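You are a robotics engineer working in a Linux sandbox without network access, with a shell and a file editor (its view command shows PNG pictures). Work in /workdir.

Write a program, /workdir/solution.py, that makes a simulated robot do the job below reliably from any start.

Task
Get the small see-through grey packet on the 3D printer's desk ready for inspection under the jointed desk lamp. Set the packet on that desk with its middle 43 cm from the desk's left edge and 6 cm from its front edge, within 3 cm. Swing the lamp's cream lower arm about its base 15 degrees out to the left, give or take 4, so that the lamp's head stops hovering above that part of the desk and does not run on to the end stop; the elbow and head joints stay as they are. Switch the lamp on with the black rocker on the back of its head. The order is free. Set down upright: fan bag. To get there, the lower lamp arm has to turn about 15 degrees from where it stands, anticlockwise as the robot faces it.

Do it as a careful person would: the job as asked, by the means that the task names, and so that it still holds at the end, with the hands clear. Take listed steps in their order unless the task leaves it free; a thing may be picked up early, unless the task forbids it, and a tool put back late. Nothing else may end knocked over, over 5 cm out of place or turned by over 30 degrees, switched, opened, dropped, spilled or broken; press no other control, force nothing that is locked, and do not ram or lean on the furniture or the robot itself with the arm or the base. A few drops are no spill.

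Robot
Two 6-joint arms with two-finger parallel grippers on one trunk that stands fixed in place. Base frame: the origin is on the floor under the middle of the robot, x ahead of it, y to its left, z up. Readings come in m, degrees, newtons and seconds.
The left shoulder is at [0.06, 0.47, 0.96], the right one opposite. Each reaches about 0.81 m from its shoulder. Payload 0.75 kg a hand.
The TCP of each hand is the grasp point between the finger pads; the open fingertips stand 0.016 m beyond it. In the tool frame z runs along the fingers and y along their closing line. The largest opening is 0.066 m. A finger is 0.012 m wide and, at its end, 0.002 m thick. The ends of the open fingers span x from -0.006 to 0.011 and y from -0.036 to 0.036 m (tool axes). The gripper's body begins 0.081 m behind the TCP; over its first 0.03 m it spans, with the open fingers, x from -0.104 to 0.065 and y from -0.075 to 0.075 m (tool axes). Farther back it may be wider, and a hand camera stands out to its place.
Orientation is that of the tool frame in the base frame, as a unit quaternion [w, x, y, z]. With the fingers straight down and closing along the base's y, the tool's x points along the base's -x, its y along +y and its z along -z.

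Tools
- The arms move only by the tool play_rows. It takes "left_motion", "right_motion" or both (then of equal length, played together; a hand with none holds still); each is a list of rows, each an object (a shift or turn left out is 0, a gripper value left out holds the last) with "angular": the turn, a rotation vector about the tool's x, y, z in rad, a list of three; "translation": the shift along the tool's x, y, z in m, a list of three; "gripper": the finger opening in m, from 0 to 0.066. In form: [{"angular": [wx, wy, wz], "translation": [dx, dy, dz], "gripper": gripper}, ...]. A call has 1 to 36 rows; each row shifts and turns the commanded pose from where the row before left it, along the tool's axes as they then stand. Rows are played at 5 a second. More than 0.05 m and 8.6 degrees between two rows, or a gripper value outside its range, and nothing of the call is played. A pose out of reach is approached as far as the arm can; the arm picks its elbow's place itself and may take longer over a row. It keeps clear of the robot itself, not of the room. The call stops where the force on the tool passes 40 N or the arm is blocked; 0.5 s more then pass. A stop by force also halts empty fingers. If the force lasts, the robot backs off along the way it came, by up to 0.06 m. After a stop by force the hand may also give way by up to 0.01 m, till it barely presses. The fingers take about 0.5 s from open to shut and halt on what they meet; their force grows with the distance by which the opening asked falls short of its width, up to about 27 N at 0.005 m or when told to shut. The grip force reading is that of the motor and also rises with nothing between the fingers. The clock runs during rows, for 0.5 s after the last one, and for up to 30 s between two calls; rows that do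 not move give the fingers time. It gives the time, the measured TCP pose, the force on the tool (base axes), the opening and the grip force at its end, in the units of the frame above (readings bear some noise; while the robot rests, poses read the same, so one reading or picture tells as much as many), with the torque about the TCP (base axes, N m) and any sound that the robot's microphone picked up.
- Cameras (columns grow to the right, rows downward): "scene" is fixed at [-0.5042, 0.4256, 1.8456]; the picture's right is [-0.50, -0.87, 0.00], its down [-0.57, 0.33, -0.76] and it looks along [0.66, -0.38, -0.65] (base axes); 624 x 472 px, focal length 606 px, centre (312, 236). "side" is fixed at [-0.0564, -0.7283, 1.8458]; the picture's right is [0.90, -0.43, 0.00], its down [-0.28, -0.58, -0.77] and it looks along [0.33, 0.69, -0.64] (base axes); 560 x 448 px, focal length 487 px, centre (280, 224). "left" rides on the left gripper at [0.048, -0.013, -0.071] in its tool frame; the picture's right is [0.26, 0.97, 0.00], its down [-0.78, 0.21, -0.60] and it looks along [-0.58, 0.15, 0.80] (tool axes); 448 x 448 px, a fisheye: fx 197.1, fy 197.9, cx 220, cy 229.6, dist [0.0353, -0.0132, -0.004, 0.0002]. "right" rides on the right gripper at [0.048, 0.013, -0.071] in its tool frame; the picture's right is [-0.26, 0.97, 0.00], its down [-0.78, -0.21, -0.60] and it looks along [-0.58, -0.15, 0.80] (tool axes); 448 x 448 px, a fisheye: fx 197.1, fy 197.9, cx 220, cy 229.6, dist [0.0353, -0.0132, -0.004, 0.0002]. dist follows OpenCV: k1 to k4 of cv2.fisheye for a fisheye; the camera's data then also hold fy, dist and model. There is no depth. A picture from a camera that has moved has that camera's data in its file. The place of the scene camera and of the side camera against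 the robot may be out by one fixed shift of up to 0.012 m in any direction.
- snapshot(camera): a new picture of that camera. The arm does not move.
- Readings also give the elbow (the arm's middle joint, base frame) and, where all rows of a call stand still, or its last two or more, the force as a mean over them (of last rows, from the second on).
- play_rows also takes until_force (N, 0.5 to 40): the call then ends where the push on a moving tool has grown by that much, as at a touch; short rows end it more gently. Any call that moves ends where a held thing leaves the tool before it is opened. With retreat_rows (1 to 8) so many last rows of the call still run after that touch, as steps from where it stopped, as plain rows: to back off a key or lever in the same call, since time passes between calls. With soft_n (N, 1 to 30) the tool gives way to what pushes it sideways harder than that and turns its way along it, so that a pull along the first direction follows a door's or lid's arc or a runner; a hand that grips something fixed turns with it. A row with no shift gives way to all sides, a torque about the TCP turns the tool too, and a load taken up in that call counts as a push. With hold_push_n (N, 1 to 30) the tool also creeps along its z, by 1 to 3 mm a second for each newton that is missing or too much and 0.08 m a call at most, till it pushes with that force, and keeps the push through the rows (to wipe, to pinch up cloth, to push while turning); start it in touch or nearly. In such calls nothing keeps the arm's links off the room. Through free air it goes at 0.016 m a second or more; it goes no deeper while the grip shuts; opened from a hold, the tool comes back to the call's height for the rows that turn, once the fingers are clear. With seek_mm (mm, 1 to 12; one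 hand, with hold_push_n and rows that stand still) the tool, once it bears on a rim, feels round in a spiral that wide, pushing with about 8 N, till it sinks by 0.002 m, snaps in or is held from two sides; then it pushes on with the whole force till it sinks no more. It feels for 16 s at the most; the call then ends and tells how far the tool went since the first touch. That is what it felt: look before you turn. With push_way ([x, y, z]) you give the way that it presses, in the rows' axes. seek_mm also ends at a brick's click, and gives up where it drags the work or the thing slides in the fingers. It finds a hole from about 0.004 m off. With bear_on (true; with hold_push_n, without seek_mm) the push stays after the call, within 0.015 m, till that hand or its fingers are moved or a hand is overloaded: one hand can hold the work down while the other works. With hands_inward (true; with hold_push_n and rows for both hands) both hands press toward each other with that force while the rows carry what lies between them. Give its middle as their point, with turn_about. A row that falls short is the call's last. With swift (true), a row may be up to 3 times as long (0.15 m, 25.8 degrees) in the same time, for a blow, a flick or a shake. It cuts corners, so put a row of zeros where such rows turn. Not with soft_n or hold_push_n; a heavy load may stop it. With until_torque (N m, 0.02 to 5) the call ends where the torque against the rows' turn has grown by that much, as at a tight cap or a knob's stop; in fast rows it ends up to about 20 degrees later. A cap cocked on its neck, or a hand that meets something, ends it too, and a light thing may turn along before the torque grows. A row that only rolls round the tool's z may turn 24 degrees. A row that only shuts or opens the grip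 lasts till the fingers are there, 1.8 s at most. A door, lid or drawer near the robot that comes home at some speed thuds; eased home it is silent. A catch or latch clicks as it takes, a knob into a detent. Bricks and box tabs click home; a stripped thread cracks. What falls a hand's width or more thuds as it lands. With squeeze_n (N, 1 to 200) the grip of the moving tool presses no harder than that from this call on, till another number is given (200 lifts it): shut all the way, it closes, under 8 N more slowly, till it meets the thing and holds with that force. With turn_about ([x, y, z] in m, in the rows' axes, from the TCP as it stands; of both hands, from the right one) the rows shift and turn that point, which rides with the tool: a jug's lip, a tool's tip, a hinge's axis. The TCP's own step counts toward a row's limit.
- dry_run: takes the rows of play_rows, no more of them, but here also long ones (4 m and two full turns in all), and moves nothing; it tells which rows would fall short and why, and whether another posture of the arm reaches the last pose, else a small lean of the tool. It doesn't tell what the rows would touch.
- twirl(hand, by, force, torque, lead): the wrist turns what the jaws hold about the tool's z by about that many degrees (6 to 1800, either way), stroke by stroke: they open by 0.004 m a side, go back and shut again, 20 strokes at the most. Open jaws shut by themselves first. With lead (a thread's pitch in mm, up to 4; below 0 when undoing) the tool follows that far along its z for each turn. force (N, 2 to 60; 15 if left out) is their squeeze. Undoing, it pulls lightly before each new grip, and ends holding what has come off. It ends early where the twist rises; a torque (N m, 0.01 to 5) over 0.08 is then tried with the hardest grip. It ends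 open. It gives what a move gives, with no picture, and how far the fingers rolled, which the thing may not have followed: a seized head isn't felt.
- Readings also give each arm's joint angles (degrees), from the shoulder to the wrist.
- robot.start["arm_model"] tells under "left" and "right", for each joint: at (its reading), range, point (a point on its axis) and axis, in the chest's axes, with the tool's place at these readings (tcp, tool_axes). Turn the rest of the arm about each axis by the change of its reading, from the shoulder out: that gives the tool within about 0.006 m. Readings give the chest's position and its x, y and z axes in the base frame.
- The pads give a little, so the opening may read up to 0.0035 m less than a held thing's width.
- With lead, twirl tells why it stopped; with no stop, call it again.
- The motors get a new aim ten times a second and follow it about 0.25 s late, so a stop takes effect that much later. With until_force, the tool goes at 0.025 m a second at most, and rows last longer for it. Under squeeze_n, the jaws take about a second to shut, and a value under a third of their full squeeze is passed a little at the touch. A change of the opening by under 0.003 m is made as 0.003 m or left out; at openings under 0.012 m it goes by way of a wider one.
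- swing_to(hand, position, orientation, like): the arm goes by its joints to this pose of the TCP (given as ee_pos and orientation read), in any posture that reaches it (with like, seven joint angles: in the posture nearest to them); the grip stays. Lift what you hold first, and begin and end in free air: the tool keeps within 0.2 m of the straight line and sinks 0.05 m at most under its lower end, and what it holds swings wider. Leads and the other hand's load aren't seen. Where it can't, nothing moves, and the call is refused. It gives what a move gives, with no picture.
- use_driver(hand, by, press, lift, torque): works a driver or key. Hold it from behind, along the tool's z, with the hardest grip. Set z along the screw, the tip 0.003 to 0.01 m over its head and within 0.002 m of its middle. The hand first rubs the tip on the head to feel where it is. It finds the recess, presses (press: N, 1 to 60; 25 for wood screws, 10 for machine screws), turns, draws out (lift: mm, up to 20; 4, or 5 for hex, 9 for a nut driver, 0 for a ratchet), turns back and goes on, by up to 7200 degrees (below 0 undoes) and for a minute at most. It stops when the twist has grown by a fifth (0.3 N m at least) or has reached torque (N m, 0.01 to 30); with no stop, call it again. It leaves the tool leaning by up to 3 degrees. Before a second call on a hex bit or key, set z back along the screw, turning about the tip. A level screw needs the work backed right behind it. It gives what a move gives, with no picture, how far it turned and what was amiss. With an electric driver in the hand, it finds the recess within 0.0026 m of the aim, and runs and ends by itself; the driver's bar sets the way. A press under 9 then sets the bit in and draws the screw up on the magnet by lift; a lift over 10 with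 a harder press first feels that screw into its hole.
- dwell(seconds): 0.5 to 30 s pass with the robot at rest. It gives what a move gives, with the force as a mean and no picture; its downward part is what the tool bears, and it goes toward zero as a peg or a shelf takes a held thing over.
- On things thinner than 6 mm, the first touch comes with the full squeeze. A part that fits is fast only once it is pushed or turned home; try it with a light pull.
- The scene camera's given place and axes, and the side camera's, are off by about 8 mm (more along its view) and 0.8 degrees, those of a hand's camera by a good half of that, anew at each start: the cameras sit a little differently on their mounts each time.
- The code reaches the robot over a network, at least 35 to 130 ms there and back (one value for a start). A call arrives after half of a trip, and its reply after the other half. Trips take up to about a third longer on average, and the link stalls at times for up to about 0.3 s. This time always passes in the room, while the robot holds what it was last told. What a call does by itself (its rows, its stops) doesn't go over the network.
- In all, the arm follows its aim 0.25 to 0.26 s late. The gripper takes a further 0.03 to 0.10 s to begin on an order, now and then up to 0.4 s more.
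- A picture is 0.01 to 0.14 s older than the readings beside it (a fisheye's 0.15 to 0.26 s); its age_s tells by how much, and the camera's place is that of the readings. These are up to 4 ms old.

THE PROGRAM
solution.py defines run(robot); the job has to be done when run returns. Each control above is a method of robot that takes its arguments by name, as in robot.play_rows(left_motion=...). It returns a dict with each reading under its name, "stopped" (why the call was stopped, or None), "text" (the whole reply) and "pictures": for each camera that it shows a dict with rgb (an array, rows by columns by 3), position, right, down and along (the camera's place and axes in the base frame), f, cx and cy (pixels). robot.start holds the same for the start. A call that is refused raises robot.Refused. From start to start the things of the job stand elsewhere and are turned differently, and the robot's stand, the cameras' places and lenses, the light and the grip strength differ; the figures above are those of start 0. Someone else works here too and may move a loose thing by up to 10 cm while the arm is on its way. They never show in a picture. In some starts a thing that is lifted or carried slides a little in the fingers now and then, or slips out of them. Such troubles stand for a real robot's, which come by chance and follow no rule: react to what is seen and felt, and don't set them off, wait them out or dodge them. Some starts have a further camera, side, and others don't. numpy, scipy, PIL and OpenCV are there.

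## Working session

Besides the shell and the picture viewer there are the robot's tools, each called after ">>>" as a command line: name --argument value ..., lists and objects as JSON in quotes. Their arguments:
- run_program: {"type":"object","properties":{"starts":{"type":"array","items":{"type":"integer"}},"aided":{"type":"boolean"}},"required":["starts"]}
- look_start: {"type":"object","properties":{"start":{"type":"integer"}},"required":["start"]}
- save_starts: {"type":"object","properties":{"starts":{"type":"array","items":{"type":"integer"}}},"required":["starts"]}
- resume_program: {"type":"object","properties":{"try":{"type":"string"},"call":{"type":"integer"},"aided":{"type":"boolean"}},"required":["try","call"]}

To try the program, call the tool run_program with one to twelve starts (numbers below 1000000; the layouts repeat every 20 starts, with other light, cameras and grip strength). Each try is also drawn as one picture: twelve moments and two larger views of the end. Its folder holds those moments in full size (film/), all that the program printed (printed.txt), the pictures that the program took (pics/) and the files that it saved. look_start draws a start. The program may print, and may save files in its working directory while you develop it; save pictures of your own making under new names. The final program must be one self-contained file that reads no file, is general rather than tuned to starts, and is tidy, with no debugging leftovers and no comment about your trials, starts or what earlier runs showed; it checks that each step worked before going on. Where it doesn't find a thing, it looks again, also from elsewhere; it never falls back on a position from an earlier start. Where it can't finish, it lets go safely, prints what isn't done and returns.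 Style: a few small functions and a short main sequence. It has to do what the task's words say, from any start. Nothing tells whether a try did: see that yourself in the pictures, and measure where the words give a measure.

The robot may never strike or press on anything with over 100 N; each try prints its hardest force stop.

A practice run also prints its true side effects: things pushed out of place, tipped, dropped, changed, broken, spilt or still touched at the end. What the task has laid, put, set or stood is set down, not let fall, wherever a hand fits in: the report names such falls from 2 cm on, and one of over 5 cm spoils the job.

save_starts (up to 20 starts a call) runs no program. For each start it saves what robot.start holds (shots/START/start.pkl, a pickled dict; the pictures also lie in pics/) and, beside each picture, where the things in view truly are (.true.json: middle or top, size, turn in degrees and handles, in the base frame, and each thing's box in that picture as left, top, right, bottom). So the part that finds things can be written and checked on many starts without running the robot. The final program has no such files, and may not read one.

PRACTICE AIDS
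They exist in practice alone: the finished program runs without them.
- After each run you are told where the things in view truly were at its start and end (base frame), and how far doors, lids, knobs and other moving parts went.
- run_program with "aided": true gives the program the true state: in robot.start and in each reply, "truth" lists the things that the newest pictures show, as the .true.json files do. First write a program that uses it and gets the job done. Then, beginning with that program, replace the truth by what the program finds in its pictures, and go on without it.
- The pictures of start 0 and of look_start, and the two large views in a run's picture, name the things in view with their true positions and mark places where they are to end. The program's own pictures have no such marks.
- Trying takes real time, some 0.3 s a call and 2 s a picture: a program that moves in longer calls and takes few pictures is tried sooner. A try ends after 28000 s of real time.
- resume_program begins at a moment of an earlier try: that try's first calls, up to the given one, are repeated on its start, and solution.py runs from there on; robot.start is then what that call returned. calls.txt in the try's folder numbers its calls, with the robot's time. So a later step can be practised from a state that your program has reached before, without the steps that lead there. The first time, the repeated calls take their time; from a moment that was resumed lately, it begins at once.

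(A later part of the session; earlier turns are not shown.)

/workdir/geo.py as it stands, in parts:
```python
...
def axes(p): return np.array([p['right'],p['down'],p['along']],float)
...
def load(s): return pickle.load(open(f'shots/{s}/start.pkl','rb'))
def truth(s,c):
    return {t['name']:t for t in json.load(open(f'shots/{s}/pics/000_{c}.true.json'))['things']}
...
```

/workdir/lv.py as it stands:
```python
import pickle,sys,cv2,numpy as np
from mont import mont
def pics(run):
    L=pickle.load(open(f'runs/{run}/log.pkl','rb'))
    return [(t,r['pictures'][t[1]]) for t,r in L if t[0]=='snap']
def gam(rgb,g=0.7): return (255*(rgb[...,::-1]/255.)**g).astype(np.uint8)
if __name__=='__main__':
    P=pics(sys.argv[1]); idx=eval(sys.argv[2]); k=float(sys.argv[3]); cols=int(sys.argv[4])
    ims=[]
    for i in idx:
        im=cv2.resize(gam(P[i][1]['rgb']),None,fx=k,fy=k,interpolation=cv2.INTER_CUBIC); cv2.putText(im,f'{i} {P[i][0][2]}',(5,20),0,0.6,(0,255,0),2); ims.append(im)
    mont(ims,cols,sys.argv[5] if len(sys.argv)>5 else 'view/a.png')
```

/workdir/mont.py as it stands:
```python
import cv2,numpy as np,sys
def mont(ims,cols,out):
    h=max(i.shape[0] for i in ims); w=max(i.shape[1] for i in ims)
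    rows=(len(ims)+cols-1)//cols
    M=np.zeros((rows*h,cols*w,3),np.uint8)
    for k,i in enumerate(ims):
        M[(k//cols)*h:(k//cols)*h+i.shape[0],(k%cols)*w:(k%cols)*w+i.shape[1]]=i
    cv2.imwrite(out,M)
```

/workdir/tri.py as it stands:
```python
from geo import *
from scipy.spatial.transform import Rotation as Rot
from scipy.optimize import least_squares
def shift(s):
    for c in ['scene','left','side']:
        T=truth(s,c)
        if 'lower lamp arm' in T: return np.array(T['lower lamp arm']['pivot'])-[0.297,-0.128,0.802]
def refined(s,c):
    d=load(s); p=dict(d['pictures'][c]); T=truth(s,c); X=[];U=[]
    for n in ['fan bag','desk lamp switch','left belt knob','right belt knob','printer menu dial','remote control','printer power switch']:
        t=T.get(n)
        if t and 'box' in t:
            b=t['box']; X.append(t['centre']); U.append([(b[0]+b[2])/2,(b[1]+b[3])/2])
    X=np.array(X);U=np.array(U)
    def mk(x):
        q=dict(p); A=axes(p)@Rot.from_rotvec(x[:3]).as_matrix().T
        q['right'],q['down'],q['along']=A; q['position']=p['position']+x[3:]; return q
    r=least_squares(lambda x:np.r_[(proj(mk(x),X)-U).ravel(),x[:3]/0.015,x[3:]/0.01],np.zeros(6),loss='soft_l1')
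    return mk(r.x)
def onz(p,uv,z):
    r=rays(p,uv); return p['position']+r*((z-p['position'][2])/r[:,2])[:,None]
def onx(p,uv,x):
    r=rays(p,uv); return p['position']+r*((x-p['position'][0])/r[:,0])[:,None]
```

View /workdir/view/a.png

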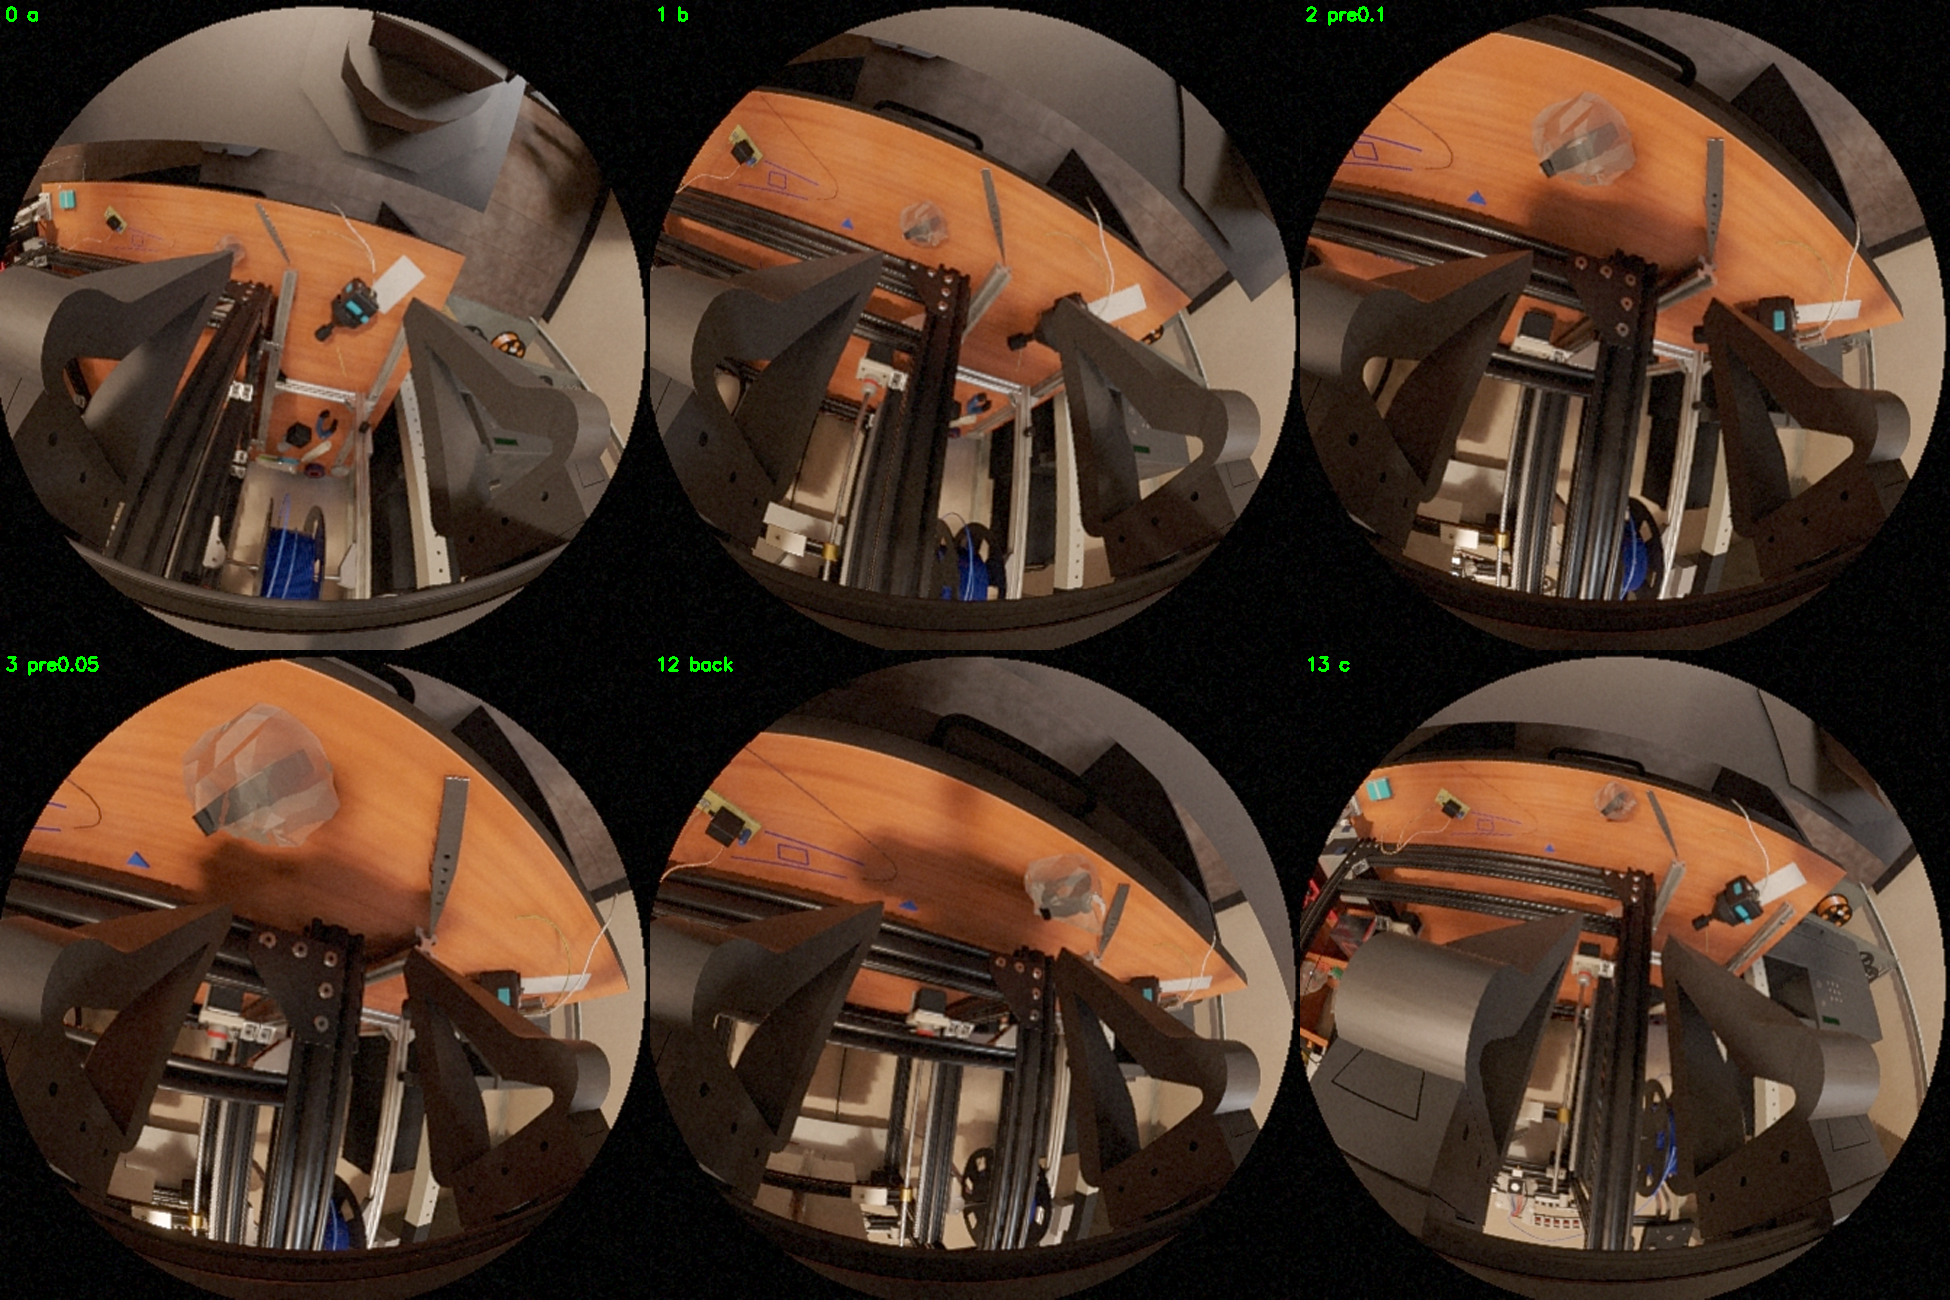

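```bash
cd /workdir && cat > vis.py <<'E'
import cv2
import numpy as np
from scipy.spatial.transform import Rotation

DESK_Z = 0.75
FREE_DEPTH = 0.125
PACKET_Z = DESK_Z + 0.023
X, Y, Z = np.eye(3)
FINGERS = [[(0, 165), (170, 160), (160, 215), (95, 448), (0, 448)],
           [(270, 192), (448, 235), (448, 448), (295, 448)]]

def unit(v):
    return v / np.linalg.norm(v, axis=-1, keepdims=True)

def grid(*ranges):
    return np.stack(np.meshgrid(*ranges, indexing="ij"), -1)

class View:
    def __init__(self, picture):
        self.rgb = picture["rgb"].astype(np.float32)
        self.position = np.array(picture["position"])
        self.axes = np.array([picture[key] for key in ("right", "down", "along")])
        self.focal = np.array([picture["f"], picture["fy"]])
        self.centre = np.array([picture["cx"], picture["cy"]])
        self.dist = np.append(picture["dist"][::-1], 1.0)
        self.skew = self.level()
        self.axes = self.axes @ self.skew.T

    def rays(self, pixels):
        flat = (pixels - self.centre) / self.focal
        angle = bent = np.linalg.norm(flat, axis=-1, keepdims=True)
        for _ in range(8):
            angle = bent / np.polyval(self.dist, angle ** 2)
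        return np.concatenate([unit(flat) * np.sin(angle), np.cos(angle)], -1) @ self.axes

    def pixels(self, points):
        local = (points - self.position) @ self.axes.T
        off = np.linalg.norm(local[..., :2], axis=-1, keepdims=True) + 1e-9
        angle = np.arctan2(off, local[..., 2:])
        return self.centre + self.focal * local[..., :2] / off * angle * np.polyval(self.dist, angle ** 2)

    def sample(self, image, points):
        pixels = self.pixels(points).astype(np.float32)
        values = cv2.remap(image, pixels.reshape(len(pixels), -1, 2), None, cv2.INTER_LINEAR, borderValue=np.nan)
        return values.reshape(points.shape[:-1])

    def level(self):
        grey = (255 * (self.rgb.mean(2) / 255) ** 0.6).astype(np.uint8)
        grey = cv2.resize(grey, None, fx=2, fy=2, interpolation=cv2.INTER_CUBIC)
        ends = cv2.createLineSegmentDetector().detect(grey)[0].reshape(-1, 2, 2) / 2 - 0.25
        length = np.linalg.norm(ends[:, 0] - ends[:, 1], axis=1)
        keep = (length > 10) & (np.linalg.norm(ends - self.centre, axis=2).max(1) < 212) & (ends[..., 1].max(1) < 395)
        rays, length = self.rays(ends[keep]), length[keep]
        normals = unit(np.cross(rays[:, 0], rays[:, 1]))
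        turns = Rotation.from_rotvec(grid(*[np.arange(-9, 10)] * 3).reshape(-1, 3), degrees=True).as_matrix()
        misses = np.abs(turns @ normals.T).min(1)
        skew = turns[(np.exp(-(misses / 0.018) ** 2) @ length).argmax()]
        spread = np.hypot(0.003, 0.3 / length)
        for _ in range(10):
            turned = normals @ skew.T
            axis = np.eye(3)[np.abs(turned).argmin(1)]
            miss = (turned * axis).sum(1)
            weight = 1 / spread / (1 + (miss / spread / 2) ** 2)
            step = np.linalg.lstsq(np.cross(turned, axis) * weight[:, None], -miss * weight, rcond=None)[0]
            skew = Rotation.from_rotvec(step).as_matrix() @ skew
        return skew

def find_corner(view):
    cell = 0.002
    ground = grid(np.arange(0.1, 0.6, cell), np.arange(0.1, 1.0, cell), [DESK_Z])[:, :, 0]
    wood = np.nan_to_num(view.sample(view.rgb[..., 0] - view.rgb[..., 2], ground))
    def mean(x0, x1, y0, y1):
        return np.roll(cv2.blur(wood, (y1 - y0, x1 - x0), anchor=(0, 0)), (-x0, -y0), (0, 1))
    front = mean(0, 5, -120, 0) - mean(-5, 0, -120, 0)
    left = mean(0, 40, -5, 0) - mean(0, 40, 0, 5)
    score = np.sqrt(front.clip(0) * left.clip(0))
    best = np.unravel_index(score.argmax(), score.shape)
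    return ground[best] - [cell / 2, cell / 2, 0], score[best] / np.percentile(wood, 90)

def find_packet(view, corner, dbg=False):
    red = cv2.GaussianBlur(np.log((view.rgb[..., 0] + 4) / (view.rgb[..., 2] + 4)), (0, 0), 1)
    hidden = cv2.fillPoly(np.zeros(red.shape, np.uint8), [np.array(f) for f in FINGERS], 1) > 0
    hidden |= np.linalg.norm(grid(*map(np.arange, red.shape))[..., ::-1] - view.centre, axis=2) > 215
    red[hidden] = np.nan
    centres = grid(corner[0] + np.arange(0, FREE_DEPTH, 0.002), corner[1] - np.arange(0.15, 0.62, 0.002), [PACKET_Z]).reshape(-1, 3)
    sight = unit(centres - view.position)
    across = unit(np.cross(sight, X))
    angles = np.arange(16)[:, None] * np.pi / 8
    spokes = across[:, None] * np.cos(angles) + np.cross(sight, across)[:, None] * np.sin(angles)
    rings = [centres[:, None] + radius * spokes for radius in (0.006, 0.013, 0.019, 0.025, 0.029)]
    values = [view.sample(red, ring) for ring in rings]
    sight = rings[-1] - view.position
    depth = view.position[0] + sight[..., 0] * (DESK_Z - view.position[2]) / sight[..., 2] - corner[0]
    step = np.minimum(np.mean(values[3:], 0) - np.average(values[:3], 0, (1, 1, 2)), 0.5)
    seen = np.isfinite(step) & (depth > 0) & (depth < FREE_DEPTH)
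    score = np.where(seen, step, 0).sum(1) / (seen.sum(1) + 3)
    b = score.argmax()
    if dbg:
        far = np.linalg.norm(centres - centres[b], axis=1) > 0.03
        return centres[b], score[b], score[far].max(), centres[far][score[far].argmax()], seen[b].sum()
    return centres[b], score[b]
E
cat > t6.py <<'E'
from vis import *; import geo, lv, time
from tri import shift
np.set_printoptions(precision=3,suppress=True,linewidth=170)
for s in range(20):
    t0=time.time(); v=View(geo.load(s)['pictures']['left']); t1=time.time(); c,q=find_corner(v); T=geo.truth(s,'left')
    tc=np.array([0.25,0.65,0.75])+shift(s)
    p,sc,sc2,p2,n=find_packet(v,c,True)
    print(s,((c-tc)*1000).round(),'%.2f'%q,((p-T['fan bag']['centre'])*1000).round(),'%.2f %.2f'%(sc,sc2),p2-c,n,'%.2f %.2f'%(t1-t0,time.time()-t1))
P=lv.pics('003_start0'); tc=np.array([0.25,0.65,0.75])
for i in [0,1,2,3,12,13]:
    v=View(P[i][1]); print(i,find_corner(v),find_packet(v,tc,True))
E
python3 t6.py
```

```text
0 [ 1. -7.  0.] 0.52 [0. 1. 0.] 0.39 0.37 [ 0.118 -0.152  0.023] 16 0.14 0.12
1 [-5.  1.  0.] 0.48 [-8. 11.  0.] 0.38 0.38 [ 0.114 -0.152  0.023] 11 0.07 0.11
2 [1. 1. 0.] 0.48 [0. 5. 0.] 0.38 0.36 [ 0.114 -0.152  0.023] 11 0.06 0.11
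3 [5. 3. 0.] 0.50 [1. 6. 0.] 0.42 0.34 [ 0.112 -0.152  0.023] 16 0.10 0.12
4 [-3.  1.  0.] 0.47 [-2. -2.  0.] 0.41 0.34 [ 0.124 -0.15   0.023] 16 0.06 0.12
5 [-5. 11.  0.] 0.44 [-11.   9.   0.] 0.40 0.35 [ 0.114 -0.154  0.023] 13 0.06 0.10
6 [-3.  7.  0.] 0.48 [-4.  3.  0.] 0.41 0.37 [ 0.114 -0.154  0.023] 16 0.06 0.10
7 [5. 1. 0.] 0.50 [5. 0. 0.] 0.35 0.33 [ 0.114 -0.154  0.023] 16 0.06 0.10
8 [-1.  1.  0.] 0.51 [-3.  2.  0.] 0.35 0.33 [ 0.114 -0.152  0.023] 16 0.06 0.10
9 [  3. -11.   0.] 0.52 [ 2. -2.  0.] 0.40 0.35 [ 0.124 -0.15   0.023] 16 0.06 0.11
10 [-1.  7.  0.] 0.51 [ 95. 223.   0.] 0.37 0.32 [ 0.11  -0.254  0.023] 9 0.06 0.10
11 [-5. -7.  0.] 0.51 [-8. -9.  0.] 0.37 0.35 [ 0.114 -0.156  0.023] 16 0.07 0.10
12 [-5.  3.  0.] 0.49 [-7. -3.  0.] 0.36 0.34 [ 0.124 -0.15   0.023] 16 0.06 0.11
13 [ 1. -5.  0.] 0.49 [-5. -2.  0.] 0.41 0.35 [ 0.112 -0.15   0.023] 16 0.06 0.10
14 [ 3. -1.  0.] 0.60 [-2.  2.  0.] 0.40 0.36 [ 0.114 -0.154  0.023] 16 0.06 0.10
15 [-1.  1.  0.] 0.52 [-5.  8.  0.] 0.40 0.38 [ 0.116 -0.154  0.023] 16 0.07 0.10
16 [1. 5. 0.] 0.47 [-4.  8.  0.] 0.36 0.36 [ 0.114 -0.154  0.023] 14 0.06 0.10
17 [ 5. -7.  0.] 0.53 [4. 0. 0.] 0.39 0.36 [ 0.12  -0.15   0.023] 16 0.06 0.10
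18 [1. 7. 0.] 0.49 [ 0. 11.  0.] 0.36 0.35 [ 0.114 -0.152  0.023] 16 0.06 0.11
19 [5. 5. 0.] 0.48 [4. 3. 0.] 0.41 0.38 [ 0.116 -0.156  0.023] 16 0.07 0.10
0 (array([0.251, 0.647, 0.75 ]), np.float32(0.58894604)) (array([0.374, 0.5  , 0.773]), np.float64(0.3221915110738741), np.float64(0.3190697884807984), array([0.358, 0.4  , 0.773]), np.int64(6))
1 (array([0.253, 0.637, 0.75 ]), np.float32(0.59126395)) (array([0.326, 0.294, 0.773]), np.float64(0.39243901272614795), np.float64(0.32548955604434016), array([0.364, 0.392, 0.773]), np.int64(12))
2 (array([0.251, 0.629, 0.75 ]), np.float32(0.5817992)) (array([0.278, 0.264, 0.773]), np.float64(0.42105263157894735), np.float64(0.3131146505475044), array([0.292, 0.5  , 0.773]), np.int64(16))
3 (array([0.251, 0.521, 0.75 ]), np.float32(0.56263894)) (array([0.28 , 0.266, 0.773]), np.float64(0.4123446121811867), np.float64(0.2851971201598644), array([0.37 , 0.332, 0.773]), np.int64(15))
12 (array([0.249, 0.629, 0.75 ]), np.float32(0.58993465)) (array([0.268, 0.27 , 0.773]), np.float64(0.3808544985949993), np.float64(0.31151049584150314), array([0.308, 0.08 , 0.773]), np.int64(13))
13 (array([0.255, 0.635, 0.75 ]), np.float32(0.5015357)) (array([0.276, 0.284, 0.773]), np.float64(0.3896939409406562), np.float64(0.3235155140811747), array([0.364, 0.388, 0.773]), np.int64(16))
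```

```bash
cd /workdir && cat > t7.py <<'E'
from vis import *; import geo, lv, time
from mont import mont
P=lv.pics('003_start0'); tc=np.array([0.25,0.65,0.75]); out=[]
L=[(P[1][1],(0.335,0.298)),(P[2][1],(0.289,0.272)),(P[3][1],(0.289,0.272)),(P[12][1],(0.278,0.293)),(P[13][1],(0.278,0.293))]
for s in (2,5,10,12,14): L.append((geo.load(s)['pictures']['left'],geo.truth(s,'left')['fan bag']['centre'][:2]))
for p,c in L:
    v=View(p); c=np.r_[c,0.773]; s=unit(c-v.position); a=unit(np.cross(s,X)); b=np.cross(s,a)
    g=grid(np.arange(-90,90)*0.0008,np.arange(-90,90)*0.0008); pts=c+g[...,:1]*b+g[...,1:]*a
    rgb=np.nan_to_num(np.stack([v.sample(np.ascontiguousarray(v.rgb[...,k]),pts) for k in range(3)],-1))
    f=rgb+4
    ims=[lv.gam(rgb.astype(np.uint8))]+[cv2.applyColorMap(np.clip(m,0,255).astype(np.uint8),cv2.COLORMAP_TURBO) for m in ((np.log(f[...,0]/f[...,2])+0.3)*110,(np.log(f[...,0]/f[...,1])+0.15)*220,np.log(f[...,2]/4)*70)]
    for im in ims: cv2.circle(im,(90,90),27,(255,255,255),1)
    out.append(np.vstack(ims))
mont(out,10,'view/a.png')
E
python3 t7.py
```

```text
(no output)
```

View /workdir/view/a.png

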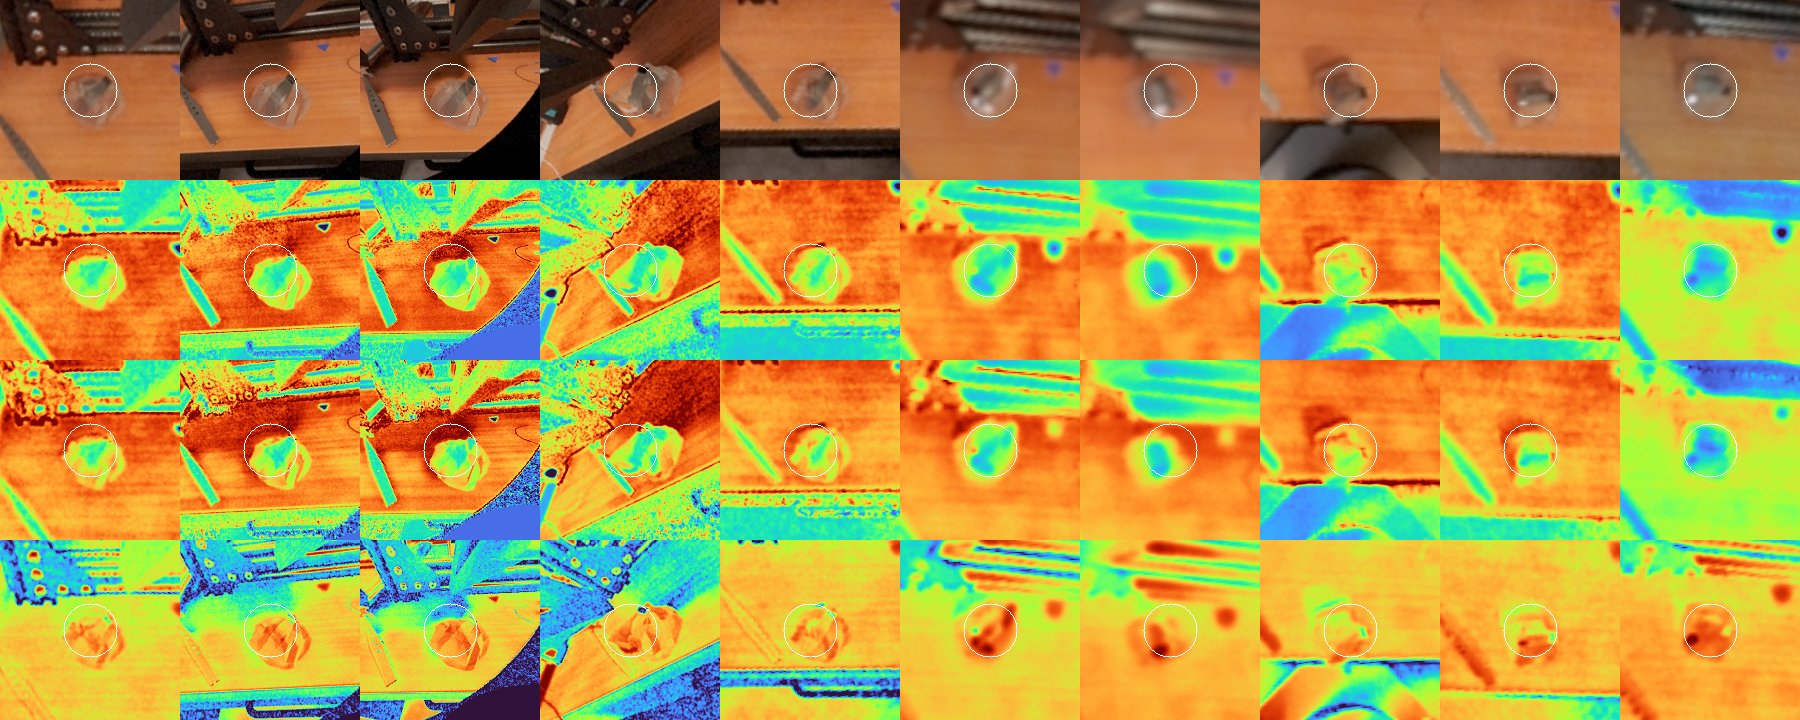

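```bash
cd /workdir && python3 - <<'E'
s=open('vis.py').read()
a=s.index("    values = [view.sample(red")
b=s.index("    b = score.argmax()")
s=s[:a]+'''    values = np.array([view.sample(red, ring) for ring in rings])
    sight = rings[-1] - view.position
    depth = view.position[0] + sight[..., 0] * (DESK_Z - view.position[2]) / sight[..., 2] - corner[0]
    seen = np.isfinite(values).all(0) & (depth > 0) & (depth < FREE_DEPTH)
    grey = np.clip((np.median(values[-1][seen]) - values - 0.1) / 0.35, 0, 1)
    fit = grey[:4].mean(0) - grey[4:].mean(0)
    score = np.where(seen, fit, 0).sum(1) / (seen.sum(1) + 2)
'''+s[b:]
s=s.replace("(0.006, 0.013, 0.019, 0.025, 0.029)","(0.006, 0.012, 0.017, 0.02, 0.026, 0.03, 0.036)")
s=s.replace("np.arange(0.15, 0.62, 0.002)","np.arange(0.05, 0.75, 0.002)")
open('vis.py','w').write(s)
E
python3 t6.py
```

```text
0 [ 1. -7.  0.] 0.52 [ -54. -333.    0.] 0.77 0.72 [ 0.082 -0.344  0.023] 13 0.13 0.23
1 [-5.  1.  0.] 0.48 [-10.   9.   0.] 0.74 0.51 [ 0.11  -0.248  0.023] 11 0.08 0.24
2 [1. 1. 0.] 0.48 [ -66. -317.    0.] 0.80 0.78 [ 0.092 -0.364  0.023] 11 0.06 0.22
3 [5. 3. 0.] 0.50 [1. 2. 0.] 0.81 0.80 [ 0.026 -0.686  0.023] 16 0.07 0.22
4 [-3.  1.  0.] 0.47 [-4.  0.  0.] 0.78 0.74 [ 0.03  -0.698  0.023] 16 0.06 0.22
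5 [-5. 11.  0.] 0.44 [ -75. -311.    0.] 0.79 0.75 [ 0.096 -0.366  0.023] 9 0.06 0.22
6 [-3.  7.  0.] 0.48 [-4.  5.  0.] 0.81 0.81 [ 0.03  -0.698  0.023] 15 0.07 0.23
7 [5. 1. 0.] 0.50 [ -39. -334.    0.] 0.81 0.66 [ 0.07  -0.356  0.023] 10 0.07 0.24
8 [-1.  1.  0.] 0.51 [ -49. -332.    0.] 0.79 0.68 [ 0.072 -0.352  0.023] 13 0.09 0.23
9 [  3. -11.   0.] 0.52 [ 2. -2.  0.] 0.81 0.81 [ 0.028 -0.672  0.023] 16 0.07 0.22
10 [-1.  7.  0.] 0.51 [ 91. 125.   0.] 0.55 0.51 [ 0.016 -0.372  0.023] 9 0.07 0.23
11 [-5. -7.  0.] 0.51 [ -60. -341.    0.] 0.79 0.64 [ 0.076 -0.358  0.023] 13 0.08 0.23
12 [-5.  3.  0.] 0.49 [ -17. -347.    0.] 0.75 0.71 [ 0.04  -0.358  0.023] 8 0.07 0.22
13 [ 1. -5.  0.] 0.49 [-1. -2.  0.] 0.80 0.64 [ 0.03  -0.678  0.023] 16 0.07 0.22
14 [ 3. -1.  0.] 0.60 [ -54. -326.    0.] 0.80 0.73 [ 0.078 -0.36   0.023] 13 0.07 0.23
15 [-1.  1.  0.] 0.52 [-3.  8.  0.] 0.78 0.53 [ 0.112 -0.25   0.023] 13 0.10 0.22
16 [1. 5. 0.] 0.47 [ -58. -312.    0.] 0.78 0.65 [ 0.084 -0.36   0.023] 13 0.06 0.22
17 [ 5. -7.  0.] 0.53 [  -6. -334.    0.] 0.81 0.75 [ 0.038 -0.346  0.023] 10 0.07 0.22
18 [1. 7. 0.] 0.49 [ -24. -319.    0.] 0.79 0.69 [ 0.05  -0.356  0.023] 9 0.07 0.22
19 [5. 5. 0.] 0.48 [2. 7. 0.] 0.77 0.54 [ 0.112 -0.252  0.023] 16 0.07 0.23
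0 (array([0.251, 0.647, 0.75 ]), np.float32(0.58894604)) (array([ 0.274, -0.024,  0.773]), np.float64(0.7030606951032367), np.float64(0.6103121042251587), array([0.294, 0.558, 0.773]), np.int64(12))
1 (array([0.253, 0.637, 0.75 ]), np.float32(0.59126395)) (array([0.33 , 0.294, 0.773]), np.float64(0.7475563196035532), np.float64(0.6140109470912388), array([0.296, 0.536, 0.773]), np.int64(11))
2 (array([0.251, 0.629, 0.75 ]), np.float32(0.5817992)) (array([0.278, 0.264, 0.773]), np.float64(0.7100681728786893), np.float64(0.5918843405587333), array([0.29 , 0.518, 0.773]), np.int64(16))
3 (array([0.251, 0.521, 0.75 ]), np.float32(0.56263894)) (array([0.282, 0.266, 0.773]), np.float64(0.6857257989736704), np.float64(0.6252328327723912), array([0.374, 0.334, 0.773]), np.int64(11))
12 (array([0.249, 0.629, 0.75 ]), np.float32(0.58993465)) (array([0.266, 0.272, 0.773]), np.float64(0.6594417745416815), np.float64(0.5723855154854911), array([0.304, 0.08 , 0.773]), np.int64(9))
13 (array([0.255, 0.635, 0.75 ]), np.float32(0.5015357)) (array([ 0.274, -0.042,  0.773]), np.float64(0.710387134552002), np.float64(0.6898964564005534), array([0.272, 0.284, 0.773]), np.int64(8))
```

```bash
cd /workdir && python3 - <<'E'
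s=open('vis.py').read()
a=s.index("    rings = [centres")
b=s.index("    b = score.argmax()")
s=s[:a]+'''    radii = np.array([0.007, 0.012, 0.016, 0.019, 0.021, 0.026, 0.03, 0.034])
    points = centres[:, None, None] + radii[:, None, None] * spokes[:, None]
    values = view.sample(red, points)
    sight = points - view.position
    depth = view.position[0] + sight[..., 0] * (DESK_Z - view.position[2]) / sight[..., 2] - corner[0]
    on_wood = np.isfinite(values) & (depth > 0) & (depth < FREE_DEPTH)
    grey = np.nan_to_num(np.clip((np.median(values[on_wood]) - values - 0.1) / 0.3, 0, 1), nan=1)
    inside = 2 * (grey - 1) + on_wood
    score = inside[:, :5].mean((1, 2)) - (grey * on_wood)[:, 5:].mean((1, 2))
    seen = on_wood.mean((1,2))
'''+s[b:]
s=s.replace("np.arange(0.05, 0.75, 0.002)","np.arange(0.15, 0.62, 0.002)").replace("np.arange(0, FREE_DEPTH, 0.002)","np.arange(0, FREE_DEPTH - 0.012, 0.002)")
open('vis.py','w').write(s)
E
python3 t6.py | sed 's/np.float..//g;s/array//g'
```

```text
0 [ 1. -7.  0.] 0.52 [-2.  1.  0.] 0.64 0.47 [ 0.104 -0.15   0.023] 1.0 0.12 0.23
1 [-5.  1.  0.] 0.48 [-10.   9.   0.] 0.76 0.57 [ 0.102 -0.15   0.023] 0.828125 0.06 0.19
2 [1. 1. 0.] 0.48 [-2.  3.  0.] 0.86 0.47 [ 0.106 -0.15   0.023] 0.890625 0.05 0.18
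3 [5. 3. 0.] 0.50 [1. 4. 0.] 0.87 0.49 [ 0.106 -0.15   0.023] 1.0 0.06 0.19
4 [-3.  1.  0.] 0.47 [-4.  0.  0.] 0.76 0.50 [ 0.104 -0.15   0.023] 1.0 0.05 0.18
5 [-5. 11.  0.] 0.44 [-9. 13.  0.] 0.78 0.51 [ 0.104 -0.15   0.023] 0.90625 0.05 0.19
6 [-3.  7.  0.] 0.48 [-4.  5.  0.] 0.86 0.52 [ 0.102 -0.15   0.023] 1.0 0.05 0.18
7 [5. 1. 0.] 0.50 [3. 2. 0.] 0.52 0.50 [ 0.106 -0.15   0.023] 1.0 0.06 0.19
8 [-1.  1.  0.] 0.51 [-5.  4.  0.] 0.54 0.45 [ 0.106 -0.15   0.023] 1.0 0.06 0.19
9 [  3. -11.   0.] 0.52 [ 2. -2.  0.] 0.86 0.34 [ 0.104 -0.15   0.023] 1.0 0.05 0.19
10 [-1.  7.  0.] 0.51 [ 81. 229.   0.] 0.57 0.46 [ 0.018 -0.374  0.023] 0.8359375 0.06 0.18
11 [-5. -7.  0.] 0.51 [ 18. 201.   0.] 0.57 0.45 [ 0.076 -0.358  0.023] 0.765625 0.06 0.18
12 [-5.  3.  0.] 0.49 [-7. -5.  0.] 0.58 0.48 [ 0.104 -0.15   0.023] 1.0 0.06 0.18
13 [ 1. -5.  0.] 0.49 [-3. -2.  0.] 0.85 0.43 [ 0.104 -0.15   0.023] 1.0 0.05 0.18
14 [ 3. -1.  0.] 0.60 [-2.  2.  0.] 0.73 0.49 [ 0.104 -0.15   0.023] 0.96875 0.05 0.23
15 [-1.  1.  0.] 0.52 [-3.  8.  0.] 0.82 0.61 [ 0.102 -0.15   0.023] 0.9609375 0.06 0.18
16 [1. 5. 0.] 0.47 [-2. 10.  0.] 0.63 0.49 [ 0.106 -0.15   0.023] 0.9140625 0.05 0.17
17 [ 5. -7.  0.] 0.53 [4. 0. 0.] 0.70 0.51 [ 0.102 -0.15   0.023] 1.0 0.06 0.18
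18 [1. 7. 0.] 0.49 [-2. 11.  0.] 0.58 0.51 [ 0.104 -0.15   0.023] 1.0 0.06 0.18
19 [5. 5. 0.] 0.48 [2. 7. 0.] 0.77 0.53 [ 0.102 -0.15   0.023] 1.0 0.06 0.19
0 (([0.251, 0.647, 0.75 ]), (0.58894604)) (([0.352, 0.5  , 0.773]), (0.4783494), (0.00049485714), ([0.33 , 0.306, 0.773]), (0.7265625))
1 (([0.253, 0.637, 0.75 ]), (0.59126395)) (([0.326, 0.294, 0.773]), (0.6318541), (0.0037087407), ([0.284, 0.06 , 0.773]), (0.921875))
2 (([0.251, 0.629, 0.75 ]), (0.5817992)) (([0.28 , 0.264, 0.773]), (0.54033405), (0.20370069), ([0.292, 0.5  , 0.773]), (1.0))
3 (([0.251, 0.521, 0.75 ]), (0.56263894)) (([0.28 , 0.264, 0.773]), (0.44873476), (0.0125), ([0.308, 0.168, 0.773]), (0.9453125))
12 (([0.249, 0.629, 0.75 ]), (0.58993465)) (([0.266, 0.274, 0.773]), (0.49119544), (0.2476435), ([0.278, 0.302, 0.773]), (0.8828125))
13 (([0.255, 0.635, 0.75 ]), (0.5015357)) (([0.274, 0.284, 0.773]), (0.590202), (0.36941987), ([0.348, 0.494, 0.773]), (0.9765625))
```

```bash
cd /workdir && sed -i 's/np.arange(0.15, 0.62, 0.002)/np.arange(0.21, 0.62, 0.002)/' vis.py && python3 - <<'E'
from lv import *
P=pics('003_start0'); P2=pics('002_start0')
import pickle
S=pickle.load(open('shots/0/start.pkl','rb'))
ims=[cv2.resize(gam(p['rgb']),None,fx=1.45,fy=1.45,interpolation=cv2.INTER_CUBIC) for p in (S['pictures']['right'],P2[13][1],P2[14][1],P2[15][1],P[28][1],P[39][1])]
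for i in (13,14,15): print(P2[i][0],P2[i][1]['position'],P2[i][1]['along'])
mont(ims,3,'view/a.png')
E
cat ex1.py
```

```text
('snap', 'right', '1') [ 0.1    -0.3791  1.0672] [ 0.9223  0.3523 -0.159 ]
('snap', 'right', '2') [ 0.0729 -0.2801  0.9802] [0.9037 0.3337 0.2682]
('snap', 'right', '3') [ 0.1221 -0.2572  0.9632] [0.8873 0.1665 0.43  ]
def run(robot):
    keep(('start','',''),robot.start)
    L=Hand(robot,'left'); R=Hand(robot,'right')
    try:
        for i,(p,a) in enumerate([((0.22,0.45,1.12),(0,0)),((0.24,0.52,0.95),(0,0)),((0.24,0.40,1.0),(0,0)),((0.22,0.30,1.05),(0,0)),((0.23,0.27,0.95),(0,0)),((0.24,0.29,0.92),(-20,20)),((0.27,0.30,0.88),(-20,25)),
          ((0.2,0.3,1.05),(-45,40)),((0.15,0.25,1.25),(-45,60)),((0.10,0.15,1.30),(-30,65)),((0.13,0.11,1.29),(-10,65))]):
            r=L.go(p,aim(*a),base='cmd',tag=str(i))
            if i==0: print(r['text']); print(r.keys())
            L.snap(str(i))
        r=robot.snapshot(camera='scene'); print(r['text'],r.keys()); keep(('snap','scene',''),r)
        for i,(p,a) in enumerate([((0.22,-0.45,1.12),(0,0)),((0.18,-0.35,1.05),(30,45)),((0.15,-0.25,1.0),(30,70)),((0.2,-0.24,1.0),(20,80))]):
            r=R.go(p,aim(*a),base='cmd',tag=str(i)); R.snap(str(i))
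        r=robot.snapshot(camera='scene'); keep(('snap','scene',''),r)
    finally: dump()
```

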